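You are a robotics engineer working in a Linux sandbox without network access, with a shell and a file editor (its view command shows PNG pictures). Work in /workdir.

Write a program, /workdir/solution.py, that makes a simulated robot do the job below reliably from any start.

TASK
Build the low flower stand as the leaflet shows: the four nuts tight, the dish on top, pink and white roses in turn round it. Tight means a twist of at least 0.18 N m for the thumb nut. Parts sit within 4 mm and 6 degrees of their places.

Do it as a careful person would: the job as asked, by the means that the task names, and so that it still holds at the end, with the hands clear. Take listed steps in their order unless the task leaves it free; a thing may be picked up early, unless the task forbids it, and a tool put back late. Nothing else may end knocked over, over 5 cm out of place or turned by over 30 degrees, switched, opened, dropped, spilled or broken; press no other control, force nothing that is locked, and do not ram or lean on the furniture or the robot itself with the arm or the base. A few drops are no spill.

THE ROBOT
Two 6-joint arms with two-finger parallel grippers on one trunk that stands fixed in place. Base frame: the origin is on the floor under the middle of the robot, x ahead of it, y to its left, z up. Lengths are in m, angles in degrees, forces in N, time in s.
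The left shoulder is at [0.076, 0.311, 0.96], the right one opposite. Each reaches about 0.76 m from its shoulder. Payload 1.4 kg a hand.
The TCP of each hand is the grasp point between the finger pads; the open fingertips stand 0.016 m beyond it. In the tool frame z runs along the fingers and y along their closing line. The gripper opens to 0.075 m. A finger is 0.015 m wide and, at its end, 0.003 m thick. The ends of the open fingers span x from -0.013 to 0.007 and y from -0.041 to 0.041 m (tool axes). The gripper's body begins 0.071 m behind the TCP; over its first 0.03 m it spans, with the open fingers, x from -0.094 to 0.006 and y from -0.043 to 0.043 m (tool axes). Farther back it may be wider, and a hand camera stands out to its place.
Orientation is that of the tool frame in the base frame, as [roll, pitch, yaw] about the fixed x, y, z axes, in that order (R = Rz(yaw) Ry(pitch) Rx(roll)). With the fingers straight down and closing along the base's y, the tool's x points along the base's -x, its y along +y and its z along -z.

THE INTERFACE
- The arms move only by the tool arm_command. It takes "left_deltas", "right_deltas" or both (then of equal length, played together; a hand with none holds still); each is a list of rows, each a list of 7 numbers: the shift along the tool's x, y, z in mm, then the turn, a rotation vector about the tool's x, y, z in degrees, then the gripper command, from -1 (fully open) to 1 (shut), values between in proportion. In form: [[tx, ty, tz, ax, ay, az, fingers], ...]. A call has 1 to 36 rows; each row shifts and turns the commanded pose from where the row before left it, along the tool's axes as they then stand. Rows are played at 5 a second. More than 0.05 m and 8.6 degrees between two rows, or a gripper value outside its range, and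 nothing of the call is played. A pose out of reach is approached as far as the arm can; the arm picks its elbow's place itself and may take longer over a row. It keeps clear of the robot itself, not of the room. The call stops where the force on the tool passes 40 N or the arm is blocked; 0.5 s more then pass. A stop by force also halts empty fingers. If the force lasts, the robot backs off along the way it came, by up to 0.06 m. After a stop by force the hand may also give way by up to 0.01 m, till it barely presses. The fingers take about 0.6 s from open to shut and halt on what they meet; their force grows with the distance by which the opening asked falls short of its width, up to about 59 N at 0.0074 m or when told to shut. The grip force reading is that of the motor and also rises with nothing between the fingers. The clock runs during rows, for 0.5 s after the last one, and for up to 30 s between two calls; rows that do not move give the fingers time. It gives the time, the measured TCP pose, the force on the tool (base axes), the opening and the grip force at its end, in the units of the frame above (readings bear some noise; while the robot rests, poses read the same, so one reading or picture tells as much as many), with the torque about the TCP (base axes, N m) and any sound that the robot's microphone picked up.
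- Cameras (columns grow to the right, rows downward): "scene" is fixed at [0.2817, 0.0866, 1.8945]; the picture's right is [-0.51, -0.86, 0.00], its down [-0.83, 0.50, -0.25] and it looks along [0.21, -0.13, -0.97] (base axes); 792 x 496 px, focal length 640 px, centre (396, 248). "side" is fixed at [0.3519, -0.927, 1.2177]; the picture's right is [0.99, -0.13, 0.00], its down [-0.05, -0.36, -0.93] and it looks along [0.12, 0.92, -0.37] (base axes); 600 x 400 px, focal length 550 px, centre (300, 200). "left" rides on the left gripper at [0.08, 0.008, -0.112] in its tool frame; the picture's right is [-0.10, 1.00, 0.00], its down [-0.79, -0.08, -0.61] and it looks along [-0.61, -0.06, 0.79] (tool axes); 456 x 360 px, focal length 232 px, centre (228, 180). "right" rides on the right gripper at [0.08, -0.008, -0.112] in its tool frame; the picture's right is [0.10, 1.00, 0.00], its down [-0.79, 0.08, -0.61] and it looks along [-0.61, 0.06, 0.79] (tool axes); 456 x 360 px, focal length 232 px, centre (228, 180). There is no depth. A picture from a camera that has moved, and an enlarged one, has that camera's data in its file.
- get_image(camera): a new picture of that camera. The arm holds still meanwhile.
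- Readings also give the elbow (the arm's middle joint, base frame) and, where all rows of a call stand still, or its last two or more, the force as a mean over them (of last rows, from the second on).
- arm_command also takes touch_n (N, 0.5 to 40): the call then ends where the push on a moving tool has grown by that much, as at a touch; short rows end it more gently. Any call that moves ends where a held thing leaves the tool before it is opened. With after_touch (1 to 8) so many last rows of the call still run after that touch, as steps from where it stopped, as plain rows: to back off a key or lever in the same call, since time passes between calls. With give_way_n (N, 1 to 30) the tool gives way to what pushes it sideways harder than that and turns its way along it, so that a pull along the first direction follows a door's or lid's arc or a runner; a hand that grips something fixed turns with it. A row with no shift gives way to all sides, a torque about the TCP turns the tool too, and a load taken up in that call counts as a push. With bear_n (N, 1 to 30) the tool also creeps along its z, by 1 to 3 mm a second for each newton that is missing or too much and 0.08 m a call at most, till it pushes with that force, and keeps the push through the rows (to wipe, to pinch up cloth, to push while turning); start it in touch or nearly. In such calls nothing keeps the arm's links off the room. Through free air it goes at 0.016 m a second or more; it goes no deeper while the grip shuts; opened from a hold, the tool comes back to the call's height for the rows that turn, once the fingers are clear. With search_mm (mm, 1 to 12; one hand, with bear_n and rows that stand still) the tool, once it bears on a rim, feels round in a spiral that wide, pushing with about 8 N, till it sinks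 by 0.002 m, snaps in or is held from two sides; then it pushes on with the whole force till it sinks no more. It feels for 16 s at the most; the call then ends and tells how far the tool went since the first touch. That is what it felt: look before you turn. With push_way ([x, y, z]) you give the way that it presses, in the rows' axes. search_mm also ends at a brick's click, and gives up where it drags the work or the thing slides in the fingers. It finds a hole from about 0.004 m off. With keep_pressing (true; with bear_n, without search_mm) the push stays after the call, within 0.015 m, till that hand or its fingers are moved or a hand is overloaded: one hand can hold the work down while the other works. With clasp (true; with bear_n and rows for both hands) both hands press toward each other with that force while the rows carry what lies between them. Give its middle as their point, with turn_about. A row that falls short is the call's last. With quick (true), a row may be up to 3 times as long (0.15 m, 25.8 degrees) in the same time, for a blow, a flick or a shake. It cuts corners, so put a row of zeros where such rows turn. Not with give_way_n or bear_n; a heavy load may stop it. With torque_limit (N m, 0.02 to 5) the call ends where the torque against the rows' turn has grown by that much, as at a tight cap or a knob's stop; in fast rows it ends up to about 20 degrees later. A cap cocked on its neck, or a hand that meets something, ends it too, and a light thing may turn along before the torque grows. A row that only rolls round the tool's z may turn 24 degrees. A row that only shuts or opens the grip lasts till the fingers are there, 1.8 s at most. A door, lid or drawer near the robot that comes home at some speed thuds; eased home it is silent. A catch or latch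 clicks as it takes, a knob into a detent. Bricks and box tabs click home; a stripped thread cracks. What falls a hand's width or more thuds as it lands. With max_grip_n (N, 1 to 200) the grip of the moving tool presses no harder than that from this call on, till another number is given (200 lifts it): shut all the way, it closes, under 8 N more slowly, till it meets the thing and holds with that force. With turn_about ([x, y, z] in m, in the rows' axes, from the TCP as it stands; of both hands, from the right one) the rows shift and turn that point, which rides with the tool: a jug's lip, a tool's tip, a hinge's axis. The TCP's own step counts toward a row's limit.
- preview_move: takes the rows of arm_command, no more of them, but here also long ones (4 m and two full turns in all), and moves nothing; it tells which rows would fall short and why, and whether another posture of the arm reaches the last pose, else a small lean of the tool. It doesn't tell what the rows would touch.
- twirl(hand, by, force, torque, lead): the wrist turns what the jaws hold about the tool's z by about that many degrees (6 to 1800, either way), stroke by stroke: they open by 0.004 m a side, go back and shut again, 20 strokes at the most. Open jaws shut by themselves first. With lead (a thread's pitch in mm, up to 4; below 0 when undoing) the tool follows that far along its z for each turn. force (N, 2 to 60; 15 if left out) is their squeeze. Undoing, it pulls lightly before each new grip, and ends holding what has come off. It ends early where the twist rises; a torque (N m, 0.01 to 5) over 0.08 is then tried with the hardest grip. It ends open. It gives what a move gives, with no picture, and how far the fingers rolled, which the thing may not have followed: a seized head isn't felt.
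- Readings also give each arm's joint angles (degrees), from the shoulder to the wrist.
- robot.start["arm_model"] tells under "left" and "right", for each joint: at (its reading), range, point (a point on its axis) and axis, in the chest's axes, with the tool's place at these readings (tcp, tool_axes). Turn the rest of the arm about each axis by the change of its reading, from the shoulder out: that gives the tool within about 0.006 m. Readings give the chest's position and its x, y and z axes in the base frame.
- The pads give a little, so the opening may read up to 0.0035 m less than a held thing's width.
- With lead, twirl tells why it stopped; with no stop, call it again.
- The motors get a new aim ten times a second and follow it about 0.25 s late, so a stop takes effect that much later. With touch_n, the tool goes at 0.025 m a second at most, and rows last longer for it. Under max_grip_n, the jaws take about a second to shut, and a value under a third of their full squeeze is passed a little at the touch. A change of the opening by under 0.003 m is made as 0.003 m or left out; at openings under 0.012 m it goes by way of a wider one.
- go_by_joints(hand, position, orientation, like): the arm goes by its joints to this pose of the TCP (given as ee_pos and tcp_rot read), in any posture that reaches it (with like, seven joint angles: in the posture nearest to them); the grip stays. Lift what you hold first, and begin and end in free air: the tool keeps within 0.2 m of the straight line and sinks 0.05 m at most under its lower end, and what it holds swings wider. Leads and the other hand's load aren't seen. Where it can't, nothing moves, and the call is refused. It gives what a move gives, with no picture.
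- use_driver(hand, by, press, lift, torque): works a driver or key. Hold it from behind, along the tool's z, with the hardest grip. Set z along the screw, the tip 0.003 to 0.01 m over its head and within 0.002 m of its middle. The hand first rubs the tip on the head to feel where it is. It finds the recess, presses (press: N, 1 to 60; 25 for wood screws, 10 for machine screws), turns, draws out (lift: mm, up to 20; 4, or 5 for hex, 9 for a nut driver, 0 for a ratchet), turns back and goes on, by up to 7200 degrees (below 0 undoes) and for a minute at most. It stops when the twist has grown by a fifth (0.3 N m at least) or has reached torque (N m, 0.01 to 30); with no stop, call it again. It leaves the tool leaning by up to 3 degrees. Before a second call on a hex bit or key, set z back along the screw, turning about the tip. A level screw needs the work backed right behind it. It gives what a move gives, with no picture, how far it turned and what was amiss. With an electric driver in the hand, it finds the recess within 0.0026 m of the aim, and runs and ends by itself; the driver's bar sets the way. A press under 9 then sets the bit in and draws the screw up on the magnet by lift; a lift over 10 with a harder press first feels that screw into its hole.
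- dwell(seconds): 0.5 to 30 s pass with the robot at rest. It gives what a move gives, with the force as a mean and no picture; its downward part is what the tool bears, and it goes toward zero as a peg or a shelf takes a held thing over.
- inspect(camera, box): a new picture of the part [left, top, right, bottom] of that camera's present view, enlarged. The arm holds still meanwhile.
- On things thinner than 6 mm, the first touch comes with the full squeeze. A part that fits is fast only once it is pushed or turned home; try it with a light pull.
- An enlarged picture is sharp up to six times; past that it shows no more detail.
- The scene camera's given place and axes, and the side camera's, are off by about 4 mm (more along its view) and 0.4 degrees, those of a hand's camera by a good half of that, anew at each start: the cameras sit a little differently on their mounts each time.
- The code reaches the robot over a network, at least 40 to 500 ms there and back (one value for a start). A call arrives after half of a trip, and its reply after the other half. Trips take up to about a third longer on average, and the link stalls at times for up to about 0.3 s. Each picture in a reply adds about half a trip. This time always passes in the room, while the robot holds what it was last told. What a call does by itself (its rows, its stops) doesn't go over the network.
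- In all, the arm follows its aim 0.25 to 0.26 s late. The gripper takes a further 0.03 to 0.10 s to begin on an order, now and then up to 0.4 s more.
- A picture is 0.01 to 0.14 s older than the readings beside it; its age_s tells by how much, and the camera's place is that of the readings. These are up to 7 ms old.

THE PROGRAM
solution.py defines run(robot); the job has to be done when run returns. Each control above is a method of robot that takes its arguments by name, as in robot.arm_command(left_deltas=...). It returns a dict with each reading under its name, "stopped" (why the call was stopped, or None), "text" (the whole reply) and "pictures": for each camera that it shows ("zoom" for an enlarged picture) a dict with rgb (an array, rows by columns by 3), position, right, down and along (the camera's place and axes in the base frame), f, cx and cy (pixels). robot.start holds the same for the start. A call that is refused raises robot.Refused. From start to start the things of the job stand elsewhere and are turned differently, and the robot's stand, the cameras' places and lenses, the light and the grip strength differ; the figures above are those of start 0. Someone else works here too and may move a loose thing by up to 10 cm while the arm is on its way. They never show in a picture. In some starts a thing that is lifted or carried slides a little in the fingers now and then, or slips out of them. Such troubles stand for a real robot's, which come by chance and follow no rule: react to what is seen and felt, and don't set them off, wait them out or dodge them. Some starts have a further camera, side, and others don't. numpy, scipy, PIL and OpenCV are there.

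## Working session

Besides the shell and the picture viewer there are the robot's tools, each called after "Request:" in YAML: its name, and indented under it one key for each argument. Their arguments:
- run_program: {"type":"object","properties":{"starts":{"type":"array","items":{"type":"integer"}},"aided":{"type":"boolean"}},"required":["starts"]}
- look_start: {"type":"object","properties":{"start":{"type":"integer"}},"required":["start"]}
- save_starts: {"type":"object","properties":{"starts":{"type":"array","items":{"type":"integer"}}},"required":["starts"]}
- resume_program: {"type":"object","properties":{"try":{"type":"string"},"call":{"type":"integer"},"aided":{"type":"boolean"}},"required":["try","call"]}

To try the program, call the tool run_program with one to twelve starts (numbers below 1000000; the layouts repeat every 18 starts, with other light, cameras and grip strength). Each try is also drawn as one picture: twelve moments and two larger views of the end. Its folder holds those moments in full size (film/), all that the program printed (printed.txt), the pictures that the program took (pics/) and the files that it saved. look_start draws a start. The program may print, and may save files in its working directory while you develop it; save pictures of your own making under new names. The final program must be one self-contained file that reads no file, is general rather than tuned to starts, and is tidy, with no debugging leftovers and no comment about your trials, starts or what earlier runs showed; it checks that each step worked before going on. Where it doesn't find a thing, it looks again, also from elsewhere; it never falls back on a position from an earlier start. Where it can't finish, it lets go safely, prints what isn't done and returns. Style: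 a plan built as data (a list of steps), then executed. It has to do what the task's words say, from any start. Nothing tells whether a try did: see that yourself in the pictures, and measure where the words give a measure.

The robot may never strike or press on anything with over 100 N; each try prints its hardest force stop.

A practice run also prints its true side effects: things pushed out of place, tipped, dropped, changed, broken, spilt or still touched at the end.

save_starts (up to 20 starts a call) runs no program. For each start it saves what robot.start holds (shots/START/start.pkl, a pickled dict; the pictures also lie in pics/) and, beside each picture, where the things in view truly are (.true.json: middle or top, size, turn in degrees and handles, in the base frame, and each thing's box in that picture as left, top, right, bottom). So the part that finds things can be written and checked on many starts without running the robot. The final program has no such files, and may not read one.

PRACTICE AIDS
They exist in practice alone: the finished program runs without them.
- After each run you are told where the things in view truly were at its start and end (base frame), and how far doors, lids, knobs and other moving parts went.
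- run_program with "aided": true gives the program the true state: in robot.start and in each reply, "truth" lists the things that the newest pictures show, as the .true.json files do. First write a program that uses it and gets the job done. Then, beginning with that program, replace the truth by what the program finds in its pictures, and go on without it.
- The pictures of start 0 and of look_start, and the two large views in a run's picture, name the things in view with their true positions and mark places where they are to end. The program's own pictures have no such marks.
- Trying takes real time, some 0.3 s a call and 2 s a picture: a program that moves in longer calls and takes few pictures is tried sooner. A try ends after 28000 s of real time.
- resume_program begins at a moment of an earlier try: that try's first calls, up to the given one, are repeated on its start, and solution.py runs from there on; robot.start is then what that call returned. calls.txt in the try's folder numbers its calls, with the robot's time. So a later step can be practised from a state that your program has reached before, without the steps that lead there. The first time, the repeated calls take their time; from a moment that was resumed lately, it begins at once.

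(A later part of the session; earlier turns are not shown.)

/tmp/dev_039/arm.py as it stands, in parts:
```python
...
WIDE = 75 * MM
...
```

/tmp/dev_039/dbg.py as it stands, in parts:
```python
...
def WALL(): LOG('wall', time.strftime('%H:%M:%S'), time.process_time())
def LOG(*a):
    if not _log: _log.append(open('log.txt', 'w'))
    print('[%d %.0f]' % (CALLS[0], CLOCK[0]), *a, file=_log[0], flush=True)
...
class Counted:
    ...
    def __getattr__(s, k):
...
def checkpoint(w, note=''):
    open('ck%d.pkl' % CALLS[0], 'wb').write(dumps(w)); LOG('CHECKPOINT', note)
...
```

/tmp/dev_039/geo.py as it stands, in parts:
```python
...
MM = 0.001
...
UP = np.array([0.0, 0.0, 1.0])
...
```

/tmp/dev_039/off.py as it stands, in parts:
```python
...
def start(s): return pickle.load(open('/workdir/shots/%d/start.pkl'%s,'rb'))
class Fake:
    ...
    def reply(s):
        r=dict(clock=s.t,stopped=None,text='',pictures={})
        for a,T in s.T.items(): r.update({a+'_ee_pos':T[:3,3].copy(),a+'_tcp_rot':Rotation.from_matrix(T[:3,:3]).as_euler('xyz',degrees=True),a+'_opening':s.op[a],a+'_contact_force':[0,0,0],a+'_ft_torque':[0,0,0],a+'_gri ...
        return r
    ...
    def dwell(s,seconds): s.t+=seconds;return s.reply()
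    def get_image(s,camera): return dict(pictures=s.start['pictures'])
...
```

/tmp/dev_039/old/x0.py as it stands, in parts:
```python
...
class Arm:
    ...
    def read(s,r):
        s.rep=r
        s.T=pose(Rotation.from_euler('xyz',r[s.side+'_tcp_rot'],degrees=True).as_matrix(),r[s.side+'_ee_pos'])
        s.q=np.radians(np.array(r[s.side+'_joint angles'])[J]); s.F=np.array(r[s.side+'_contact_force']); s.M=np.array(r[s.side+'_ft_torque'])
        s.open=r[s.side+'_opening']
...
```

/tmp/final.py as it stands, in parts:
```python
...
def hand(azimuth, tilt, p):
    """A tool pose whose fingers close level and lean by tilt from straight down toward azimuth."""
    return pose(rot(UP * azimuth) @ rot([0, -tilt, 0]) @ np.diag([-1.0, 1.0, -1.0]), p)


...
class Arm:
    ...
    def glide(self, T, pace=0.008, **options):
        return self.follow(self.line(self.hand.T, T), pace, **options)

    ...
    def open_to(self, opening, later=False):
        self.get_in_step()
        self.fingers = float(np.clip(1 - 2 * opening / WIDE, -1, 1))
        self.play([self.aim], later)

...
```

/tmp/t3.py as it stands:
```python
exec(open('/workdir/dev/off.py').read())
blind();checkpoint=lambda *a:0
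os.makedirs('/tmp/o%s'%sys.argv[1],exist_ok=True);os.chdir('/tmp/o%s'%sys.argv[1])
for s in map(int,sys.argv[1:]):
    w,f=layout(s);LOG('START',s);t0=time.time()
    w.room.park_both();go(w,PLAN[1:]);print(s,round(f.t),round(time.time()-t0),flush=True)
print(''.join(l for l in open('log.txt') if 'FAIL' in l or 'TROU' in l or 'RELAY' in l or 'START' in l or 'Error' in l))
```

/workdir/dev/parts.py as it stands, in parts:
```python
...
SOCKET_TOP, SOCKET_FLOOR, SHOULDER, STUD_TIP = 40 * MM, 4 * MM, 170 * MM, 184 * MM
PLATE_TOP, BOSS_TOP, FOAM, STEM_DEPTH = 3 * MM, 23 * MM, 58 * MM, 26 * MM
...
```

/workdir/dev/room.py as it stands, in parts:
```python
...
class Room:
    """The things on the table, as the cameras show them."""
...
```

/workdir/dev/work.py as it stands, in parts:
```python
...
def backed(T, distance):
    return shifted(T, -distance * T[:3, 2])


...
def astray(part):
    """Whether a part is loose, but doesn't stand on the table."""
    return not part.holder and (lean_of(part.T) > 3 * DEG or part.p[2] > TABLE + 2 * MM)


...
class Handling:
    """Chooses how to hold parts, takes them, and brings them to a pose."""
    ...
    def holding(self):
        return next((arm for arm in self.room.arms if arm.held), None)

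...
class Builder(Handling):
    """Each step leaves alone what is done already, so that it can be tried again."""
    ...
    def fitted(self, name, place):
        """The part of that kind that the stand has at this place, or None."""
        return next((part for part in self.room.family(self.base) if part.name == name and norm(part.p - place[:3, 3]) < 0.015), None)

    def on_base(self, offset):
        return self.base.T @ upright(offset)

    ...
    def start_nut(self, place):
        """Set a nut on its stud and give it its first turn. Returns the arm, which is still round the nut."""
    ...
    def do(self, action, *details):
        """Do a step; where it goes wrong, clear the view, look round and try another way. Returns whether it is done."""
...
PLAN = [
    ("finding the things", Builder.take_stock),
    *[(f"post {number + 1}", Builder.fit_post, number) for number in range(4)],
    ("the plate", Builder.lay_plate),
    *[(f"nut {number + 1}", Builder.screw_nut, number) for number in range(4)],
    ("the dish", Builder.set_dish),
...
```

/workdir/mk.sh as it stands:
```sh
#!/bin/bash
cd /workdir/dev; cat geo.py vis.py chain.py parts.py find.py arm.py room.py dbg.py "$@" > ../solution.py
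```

```bash
cd /workdir; for e in 11 12 13 14 15; do echo "== e$e"; cat dev/e$e.py; done; ls runs | tr '\n' ' '; for d in runs/0[23]*; do n=$(grep -c "SEARCH rose" $d/log.txt 2>/dev/null); [ "$n" != 0 ] && echo $d $n; done
```

```text
== e11
def run(robot):
    robot=Counted(robot);WALL()
    w=Builder(Room(robot));room=w.room
    for a in room.arms: room.park(a)
    rng=np.random.default_rng(int(abs(robot.start['left_ee_pos'][0])*1e5));out=[]
    for k in range(260):
        a=room.arms[k%2]
        while True:
            q=rng.uniform(a.chain.limits[:,0]+.1,a.chain.limits[:,1]-.1);T=a.chain.tool(q);p=T[:3,3]
            if .15<p[0]<.55 and abs(p[1])<.6 and .75<p[2]<1.1 and a.chain.leeway(q)>.05 and T[2,2]<0 and np.allclose(a.chain.angles(T),q,atol=1e-3): break
        mid=a.aim.copy();mid[1:]=np.array([30,0,40,0,0])*DEG
        mid2=mid.copy();mid2[0]=q[0]
        qs=np.vstack([np.linspace(a.aim,mid,4),np.linspace(mid,mid2,7)[1:],np.linspace(mid2,q,28)[1:]])
        Ts=[a.chain.tool(x) for x in qs];rows=[]
        for A,B in zip(Ts,Ts[1:]):
            S=inv(A)@B;rows.append([*(S[:3,3]/MM).round(6).tolist(),*(rotvec(S[:3,:3])/DEG).round(6).tolist(),-1])
        try: r=robot._r.preview_move(**{a.side+'_deltas':rows})['text']
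        except robot.Refused as e: r='REFUSED '+str(e)
        out.append((a.side,qs,r))
    pickle.dump(out,open('probe.pkl','wb'));WALL()
== e12
MIDDLE={'post':92,'plate':11.5,'dish':52,'rose':28.5,'nut':11}
def probe(w,arm,part,tag):
    r=w.room.robot.get_image(camera=arm.side);exp=apply(part.T,UP*MIDDLE[part.name]*MM)
    c=[np.array(t['centre']) for t in r.get('truth',[]) if part.name in t['name']]
    d=min((x-exp for x in c),key=norm) if c else None
    LOG('PROBE',part.name,tag,None if d is None else (d/MM).round(), None if d is None else (arm.hand.T[:3,:3].T@d/MM).round(),round(arm.opening/MM,1))
def run(robot):
    robot=Counted(robot);WALL();SHOWING[0]=0
    w=Builder(Room(robot));w.prepare();room=w.room;base=room.named('base')[0];gone=[]
    for name in 'rose nut dish post plate rose nut post rose dish plate post rose nut'.split():
        parts=[p for p in room.named(name) if p not in gone and not p.lost and p.tint!='pink']
        if not parts: continue
        try:
            up=base.T@upright((0,0,.2))
            e,g,arm,part=w.handiest(parts,up)
            if e<=0: LOG('skip',name);continue
            home=part.T;holder=part.holder;checkpoint(w,name)
            w.take(arm,part,g);probe(w,arm,part,'lifted')
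            room.travel(arm,w.facing(arm,up)@inv(part.seat));probe(w,arm,part,'there')
            robot.dwell(seconds=8);probe(w,arm,part,'waited')
            if name in('post','rose'):
                gone.append(part);k=len(gone)
                T=upright((.36+.05*(k%3),.5,TABLE+.01) if arm.side=='left' else (.42+.05*(k%4),-.47,TABLE+.03))
                room.travel(arm,shifted(w.facing(arm,T),UP*.02)@inv(part.seat));probe(w,arm,part,'back')
                arm.release(None);arm.open_to(.07);room.things.remove(part);arm.glide(shifted(arm.hand.T,UP*.12),.02)
            else:
                room.travel(arm,shifted(home,UP*.03)@inv(part.seat));probe(w,arm,part,'back');w.set_down(arm,home)
        except Trouble as t:
            LOG('TROUBLE',name,t);checkpoint(w,'trouble');gone.append(part)
            try: w.withdraw()
            except Trouble as t: LOG('TROUBLE2',t)
            r=robot.get_image(camera='scene');LOG('TRUTH',[(x['name'],x['centre']) for x in r.get('truth',[]) if name in x['name']])
            robot.inspect(camera='scene',box=(np.clip(room.lenses[room.scene].project(part.p),(132,83),(660,413))[[0,1,0,1]]+[-132,-83,132,83]).round().astype(int).tolist())
            if arm.held: break
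            try: room.review()
            except Stop: room.things.remove(part)
    WALL()
== e13
def run(robot):
    robot=Counted(robot);WALL()
    r0=restore(robot,'030_start43',26).room;L=r0.lenses[r0.scene]
    r0.map_table(View(dict(rgb=cv2.imread('/workdir/runs/030_start43/pics/009_scene.png')[:,:,::-1],f=L.f,cx=L.centre[0]+.5,cy=L.centre[1]+.5),r0.scene,[]))
    w=restore(robot,'030_start43',941);room=w.room
    room.earlier=room.earlier[0].astype(np.float32);room.tabletop=r0.tabletop
    LOG([np.sqrt(np.trace(a.hand_doubt()[:3,:3])) for a in room.arms+r0.arms])
    go(w,PLAN[-5:-3],False)
== e14
def run(robot):
    robot=Counted(robot);WALL()
    if robot.start['clock']>1000:
        w=restore(robot,'033_start60',695);room=w.room;CALLS[0]=712
        room.earlier=room.earlier.astype(np.float32)
        for a in room.arms: a.note(robot.start); a.aim,a.in_step=a.q,False; a.fingers=1-2*a.opening/WIDE; a.draw_links()
        room.named('dish')[0].lost=True
        go(w,PLAN[10:12],True)
    else:
        w=restore(robot,'033_start59',125);CALLS[0]=160
        name,state,tape=pickle.load(open('/workdir/runs/033_start59/lk161.pkl','rb'))
        room=loads(state,robot)[0][0];room.earlier=w.room.earlier.astype(np.float32);w.room=room
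        go(w,PLAN[2:4],True)
== e15
def run(robot):
    robot=Counted(robot);WALL()
    w=restore(robot,'033_start60',695);room=w.room;CALLS[0]=712
    room.earlier=room.earlier.astype(np.float32)
    for a in room.arms: a.note(robot.start); a.aim,a.in_step=a.q,False; a.fingers=1-2*a.opening/WIDE; a.draw_links()
    dish=room.named('dish')[0];dish.lost=True;dish.T=upright((.56,-.03,.96))
    for p,lean in [((.60,-.2,.745),45),((.6,-.3,.8),75),((.6,-.25,.88),60)]:
        if time.process_time()>900: break
        try:
            room.review();dish.ride(None)
            e,g,arm,_=w.handiest([dish],upright((.64,-.22,TABLE)));w.take(arm,dish,g)
            opts=[]
            for turn in range(0,360,15):
                T=dish.shape.rested(rot(UP*turn*DEG)@rot(g[:3,1]*lean*DEG),np.array(p))
                q=arm.solve(T@g);opts.append((min(arm.chain.leeway(q),.2)+room.clearance(arm,[q],arm.opening,load=False)[0]*5,turn,T))
            T=max(opts,key=lambda o:o[0])[2]
            room.travel(arm,shifted(T,UP*.02)@inv(dish.seat));arm.glide(T@inv(dish.seat));LOG('DROP',p)
            arm.release(None);arm.open_to(.07);arm.glide(backed(arm.hand.T,.05),.03);dish.lost=True
        except Trouble as t: LOG('stub trouble',t)
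        go(w,PLAN[10:11],False)
        if not dish.holder or dish.holder.name!='plate': break
    w.do(Builder.clear_away);WALL()
002_start3 003_start3 004_start0 005_start0 006_start0 007_start0 008_start0 009_start4 010_start1 011_start0 012_start3 013_start0 014_start0 015_start0 016_start0 017_start0 017_start2 017_start5 018_start6 018_start7 018_start8 019_start6 019_start7 020_start0 020_start14 020_start16 020_start9 021_start0 021_start14 021_start16 021_start9 022_start0 023_start0 024_start0 025_start0 026_start22 026_start23 026_start24 026_start25 026_start26 026_start27 026_start29 026_start30 026_start31 026_start32 026_start33 026_start34 027_start0 027_start14 028_start16 028_start23 028_start24 028_start25 028_start35 028_start36 028_start37 028_start38 028_start39 028_start40 029_start41 029_start42 029_start43 029_start44 029_start45 029_start46 029_start47 029_start48 029_start49 029_start50 029_start51 029_start52 030_start41 030_start42 030_start43 030_start44 030_start45 030_start46 030_start47 030_start48 030_start49 030_start50 030_start51 030_start52 031_start43 032_start43 033_start53 033_start54 033_start55 033_start56 033_start57 033_start58 033_start59 033_start60 033_start61 033_start62 033_start63 033_start64 034_start59 035_start60 036_start60 037_start60 038_start60 039_start65 039_start66 039_start67 039_start68 039_start69 039_start70 039_start71 039_start72 039_start73 039_start74 039_start75 039_start76 runs/030_start43 5
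runs/031_start43 16
runs/032_start43 1
runs/039_start73 1
```

```bash
cd /workdir/runs; for d in 026* 028* 029* 030* 033* 039*; do grep -B4 "slipped\|SLID" $d/log.txt | grep "slipped\|SLID\|left the tool\|lifted\|route\|shut\|hover" | cut -c1-110 | sed "s/^/${d:4} /" ; done | sed 's/the commanded.*//; s/arm_command stopped in//' | head -120
```

```text
start23 [815 1769] shut 0.0392 51.5 [-0.99 -0.41 -1.19  0.04  0.16  0.18]
start23 [816 1772] route right 0.17 0.04 [30.    2.68]
start23 [817 1776]   !!  row 14 (right hand): the held thing left the tool; 
start23 [817 1776] TROUBLE the dish has slipped out of the fingers
start24 [48 96] shut 0.0241 11.0 [-0.7   0.03  0.14 -0.24 -0.03 -0.35]
start24 [50 98] PROBE nut lifted [ 28.  45. -26.] [-1. 45. 39.] 23.8
start24 [50 98] route left 0.12 0.04 [26.02 30.  ]
start24 [51 101]   !!  row 10 (left hand): the held thing left the tool; 
start24 [51 101] TROUBLE nut the nut has slipped out of the fingers
start24 [162 344] route left 0.12 0.04 [30.   29.98]
start24 [163 348]   !!  row 18 (left hand): the held thing left the tool; 
start24 [163 348] TROUBLE nut the nut has slipped out of the fingers
start35 [110 239] shut 0.0348 49.6 [-0.35 -0.11  0.77 -0.09  0.02 -0.05]
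start35 [111 241]   !!  row 8 (left hand): the held thing left the tool; 
start35 [111 241] TROUBLE plate the plate has slipped out of the fingers
start37 [50 113] shut 0.0243 24.7 [ 1.15  0.34  1.12 -0.24 -0.29  0.22]
start37 [52 115] PROBE nut lifted [ 0. 16. -0.] [-6. 13.  8.] 24.3
start37 [52 115] route left 0.12 0.04 [26.08 30.  ]
start37 [53 122]   !!  row 23 (left hand): the held thing left the tool; 
start37 [53 122] TROUBLE nut the nut has slipped out of the fingers
start37 [73 162] shut 0.0391 51.7 [ 0.18 -0.29  1.93  0.08 -0.13  0.17]
start37 [74 164]   !!  row 9 (right hand): the held thing left the tool; 
start37 [74 164] TROUBLE dish the dish has slipped out of the fingers
start41 [55 97] SLID [  1.72   0.37 -40.59  -1.1    0.21  -0.09]
start41 [69 117] SLID [ 1.75  3.46  6.5  -9.49  1.57 -3.25]
start41 [79 134] SLID [ -2.67  -0.15 -25.61   1.26  -0.7    3.57]
start41 [104 170] SLID [  1.69  -0.1  -21.4   -1.05  -1.62  -1.24]
start42 [55 120] SLID [ -0.05   0.05 -44.05  -0.16   0.49  -0.39]
start42 [144 292] SLID [  6.13  -1.56 -17.1   -1.57  -1.97   1.5 ]
start42 [233 455] SLID [  0.27   0.47 -11.82  -0.98   0.29  -0.33]
start42 [263 519] SLID [ 0.86  0.69  2.88 -0.98  0.18 -1.19]
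start43 [64 106] SLID [ -1.38  -0.16 -50.36   0.07  -0.51   0.56]
start43 [181 302] SLID [ -0.71  -0.86 -42.9    0.92  -1.06   2.74]
start43 [198 333] SLID [  1.08   5.77  -6.61 -17.53   3.86  -3.75]
start44 [94 162] SLID [ -2.26  -0.49 -50.14   0.39   0.04   0.52]
start44 [150 266] SLID [ -3.4   -0.17 -47.53   0.14   1.53  -0.07]
start44 [172 300] SLID [ 11.87   4.8  -50.33  -9.22  -0.38  -1.86]
start44 [178 306] SLID [ 12.38   4.67 -19.36 -10.23   0.2   -1.49]
start44 [190 332] SLID [14.86 -7.24 -4.32 18.62 -1.26 -2.14]
start44 [196 336] SLID [  0.08   0.29 -31.94  -0.87  -0.06   0.2 ]
start44 [225 373] SLID [ 15.03   2.26 -42.31  -5.86  -0.22  -1.98]
start44 [231 378] SLID [-0.36 -9.28 -6.22 22.62 -0.95  1.17]
start45 [59 93] SLID [  0.69   0.23 -38.85  -1.02  -0.76   0.49]
start45 [79 120] SLID [ -1.05   0.73 -21.46  -0.9    0.17  -0.01]
start45 [98 147] SLID [ -3.1    1.28 -21.93  -1.06   0.24  -1.03]
start45 [176 243] shut 0.0107 53.2 [ 0.65  1.96  0.18 -0.07  0.09  0.5 ]
start45 [177 248] lifted 0.0107 52.3
start45 [178 249] route left 0.23 0.04 [30.   15.95]
start45 [179 254]   !!  row 20 (left hand): the held thing left the tool; 
start45 [179 254] TROUBLE the post has slipped out of the fingers 
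start45 [261 354] SLID [ 7.82  0.97  0.1  -0.64 -1.65 -1.17]
start45 [276 377] SLID [ -1.5    0.33 -11.83  -0.62  -2.39   0.19]
start46 [57 103] SLID [  0.14   0.14 -18.12  -0.17   0.01   0.45]
start46 [225 374] SLID [ -3.69   0.49 -47.76   0.2    0.73  -4.67]
start46 [233 386] SLID [ 12.39   2.27  -2.41 -16.42   4.39   1.22]
start46 [256 420] SLID [  5.84  -1.79 -18.21   0.49   0.87   0.78]
start46 [337 560] SLID [ 21.71  -3.95   9.33  18.69 -16.96  -8.89]
start46 [341 570]   !!  row 9 (left hand): the held thing left the tool; 
start46 [341 570] TROUBLE the post has slipped out of the fingers 
start47 [57 118] SLID [  0.2   -0.29 -24.52   0.41  -0.52  -0.73]
start47 [127 245] SLID [ -0.57  -0.11 -36.34  -0.16  -0.9   -0.29]
start47 [209 390] SLID [  0.75   0.35 -27.54  -0.44   1.04   2.29]
start48 [66 95] SLID [  2.06  -0.01 -61.6   -0.95   0.25  -2.13]
start48 [72 99] SLID [ -1.06  -4.63 -19.82  15.96  -2.99  -4.61]
start48 [123 177] SLID [ -1.01   0.15 -39.55   0.1    0.21   0.02]
start48 [129 180] SLID [-0.29  0.11 -0.36 -0.05  0.22 -4.32]
start48 [148 214] SLID [ 22.92  -3.79  -5.98 -15.35  -3.62  -7.81]
start48 [154 218] SLID [  2.19   7.78 -20.54 -22.99   4.75  -0.49]
start48 [211 309] SLID [  4.92  -0.86 -24.94  -0.84   0.68   1.1 ]
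start48 [282 415] SLID [ -1.56   2.43 -39.79  -9.28   1.15  -0.63]
start49 [50 87] SLID [ -0.84   0.62 -30.88  -0.82  -0.29  -0.57]
start49 [89 148] SLID [-0.62  0.31 -9.2  -0.51 -0.03  0.23]
start49 [103 168] SLID [ -1.24   0.56 -20.45  -0.59   0.05   0.19]
start49 [298 506] SLID [ 10.98  -1.31 -18.06  -0.9   -1.74   3.56]
start49 [323 549] SLID [ -9.29   1.04 -11.7   -0.37   3.97  -0.42]
start50 [54 106] SLID [  0.27   0.66 -26.22  -0.24   0.69   0.36]
start50 [60 111] SLID [-0.14  0.79 -4.83 -0.15  0.56 -0.03]
start50 [88 146] SLID [  4.29  -2.05 -50.02  -0.55   0.86   0.37]
start50 [182 300] SLID [  0.84  -0.72 -27.36   0.15  -0.19   2.37]
start51 [50 83] SLID [  0.79  -0.59 -23.29   0.14  -0.35   0.17]
start51 [56 87] SLID [ 0.09  0.12 -4.93 -0.17 -0.03 -0.92]
start51 [192 330] SLID [ -2.32   0.61 -29.16  -0.61   0.18  -1.87]
start51 [220 362] SLID [ 15.66  -5.08 -20.01  -7.62   0.46  -0.52]
start52 [99 168] SLID [ -0.85   0.07 -38.02  -0.07   0.05  -0.33]
start52 [125 206] SLID [ -0.92  -0.14 -61.23   0.14   0.3   -0.02]
start52 [186 321] SLID [  1.28  -6.66 -14.4   16.36  -0.64  -0.98]
start52 [229 373] SLID [  0.48  -0.45 -50.01   0.58  -0.36  -0.83]
start52 [258 431] SLID [ 13.95  -0.35 -29.2   -0.47  -4.85   0.92]
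start52 [272 455] SLID [  2.34   0.08 -29.65   0.09  -2.89   1.28]
start52 [278 462] SLID [  0.12   0.12 -29.24  -0.14  -0.18  -0.03]
start52 [288 480] SLID [ 21.99   9.26 -17.41 -31.59  -5.05   1.94]
start52 [294 486] SLID [ -0.09   0.33 -16.91  -0.73   0.14   0.08]
start52 [339 550] SLID [-19.75  13.96  -3.89 -13.66   1.63  -2.87]
start43 [48 76] SLID 0.0
start45 [160 241] SLID 0.015
start45 [357 619] shut 0.0241 7.9 [ 0.77 -0.39  1.45 -0.37 -0.29 -0.02]
start45 [358 621] lifted 0.0237 20.0
start45 [359 622] route by search left 2
start45 [360 625]   !!  row 10 (left hand): the held thing left the tool; 
start45 [360 625] TROUBLE the nut has slipped out of the fingers 
start46 [119 200] SLID -0.0035
start46 [177 298] SLID 0.026000000000000002
start46 [284 478] shut 0.0245 23.4 [-2.24 -0.12 -1.08  0.12 -0.16 -0.02]
start46 [285 480] lifted 0.0245 24.4
start46 [286 481] route right 0.17 0 [12.35 14.94]
start46 [287 484]   !!  row 12 (right hand): the held thing left the tool; 
start46 [287 484] TROUBLE the nut has slipped out of the fingers 
start46 [317 532] shut 0.0244 24.0 [ 0.32  0.04 -1.03  0.1   0.02 -0.05]
start46 [318 534] lifted 0.0242 23.5
start46 [319 534] route right 0.23 0 [18.54 14.93]
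start46 [320 537]   !!  row 7 (right hand): the held thing left the tool; 
start46 [320 537] TROUBLE the nut has slipped out of the fingers 
start47 [186 382] SLID 0.0135
start47 [329 634] shut 0.024 21.6 [ 1.56 -1.18  1.46 -0.25 -0.1  -0.15]
start47 [330 636] lifted 0.0238 20.3
start47 [331 637] route left 0.04 0.04 [24.6  14.97]
start47 [332 640]   !!  row 11 (left hand): the held thing left the tool; 
start47 [332 640] TROUBLE the nut has slipped out of the fingers 
start52 [106 216] SLID 0.002
start53 [157 302] SLID 0.002
```

```bash
cd /workdir; cat > dev/e16.py <<'EOF'
class Dropper(Counted):
    """practice only: lets a carried part fall at a random row, to try the recovery"""
    w=None;plan={};pending=None
    def arm_command(s,**k):
        f=Counted.__getattr__(s,'arm_command');arm=s.w and s.w.holding()
        key=arm and arm.side+'_deltas'
        if arm and key in k and s.pending is not None and len(k[key])>=6:
            if s.pending>0: s.pending-=1;return f(**k)
            s.pending=None;rows=[list(r) for r in k[key]];r=int(s.rng.integers(2,len(rows)-1));rows=rows[:r+3]
            for row in rows[r:]: row[6]=float(np.clip(1-2*(arm.opening+9*MM)/WIDE,-1,1))
            rows+=[[0,0,0,0,0,0,rows[-1][6]],[0,0,0,0,0,0,arm.fingers],[0,0,0,0,0,0,arm.fingers]]
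            k[key]=rows[:36];reply=dict(f(**k));reply['stopped']='the held thing left the tool'
            LOG('DROP',arm.held.name,r,len(rows),reply[arm.side+'_ee_pos']);s.truth(arm.held.name)
            return reply
        return f(**k)
    def truth(s,name):
        s.dwell(seconds=1.5);r=s.get_image(camera='scene')
        LOG('TRUTH',[np.round(x['centre'],3).tolist() for x in r.get('truth',[]) if name in x['name']])
def run(robot):
    seed=int(abs(robot.start['left_ee_pos'][0])*1e5+abs(robot.start['right_ee_pos'][1])*1e6)
    robot=Dropper(robot);robot.rng=rng=np.random.default_rng(seed);WALL()
    w=robot.w=Builder(Room(robot));posts=seed%4==0
    quota={'post':4 if posts else 0,'plate':1,'nut':2,'dish':1,'rose':6};LOG('QUOTA',quota);fresh=[True]
    grip=Handling.grip
    def gr(self,arm,part,g):
        grip(self,arm,part,g)
        if fresh[0] and quota[part.name]>0:
            quota[part.name]-=1;fresh[0]=False;robot.pending=int(rng.random()>.25)
    Handling.grip=gr
    def nut(self,number):
        place=self.on_base(self.sockets[number]+UP*(SOCKET_FLOOR+SHOULDER+PLATE_TOP))
        if not self.fitted('nut',place):
            arm=self.start_nut(place);arm.open_to(46*MM);arm.glide(backed(arm.hand.T,.05))
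    steps=PLAN[:5] if posts else PLAN[:6]+[('nut a',nut,0),('nut b',nut,3)]+PLAN[10:17]
    for name,*step in steps:
        checkpoint(w,name);t=CLOCK[0];fresh[0]=True
        if w.do(*step): LOG('DONE',name,round(CLOCK[0]-t));continue
        LOG('FAILED',name);print('FAILED',name);checkpoint(w,'failed');robot.truth(name.split()[0] if name[0]!='t' else 'rose' if 'rose' in name else name.split()[1])
        if name in('the plate','the dish') or w.holding(): break
        for p in [p for p in w.room.things if p.name in('post','nut','rose') and (p.lost or astray(p))]: w.room.things.remove(p)
    for t in w.room.things: t.lost=False
    robot.pending=None;w.do(Builder.clear_away);WALL()
EOF
./mk.sh work.py e16.py; export OMP_NUM_THREADS=1; python - <<'EOF'
import pickle,glob,re
for d in sorted(glob.glob('/workdir/shots/*'),key=lambda d:int(d.split('/')[-1])):
    s=pickle.load(open(d+'/start.pkl','rb'));print(d.split('/')[-1],int(abs(s['left_ee_pos'][0])*1e5+abs(s['right_ee_pos'][1])*1e6)%4,end=' | ')
EOF
sed -i 's/^checkpoint.*//' /dev/null; timeout 500 python /tmp/t3.py 5 | tail -5
```

```text
0 2 | 1 2 | 2 0 | 3 0 | 4 2 | 5 2 | 6 2 | 7 0 | 8 0 | 9 2 | 10 0 | 11 0 | 12 0 | 13 0 | 14 2 | 15 0 | 16 2 | 17 2 | 5 2180 99
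[0 0] START 5
[0 0] RELAY nut [ 0.41 -0.03  0.74] 0

sed: couldn't edit /dev/null: not a regular file
```

```bash
cd /workdir; sed -i 's/posts=seed%4==0/posts=rng.random()<.3/' dev/e16.py; ./mk.sh work.py e16.py; rm -rf /tmp/dev_040; cp -r dev /tmp/dev_040; python -c "import ast;ast.parse(open('solution.py').read())"
```

```text
(no output)
```

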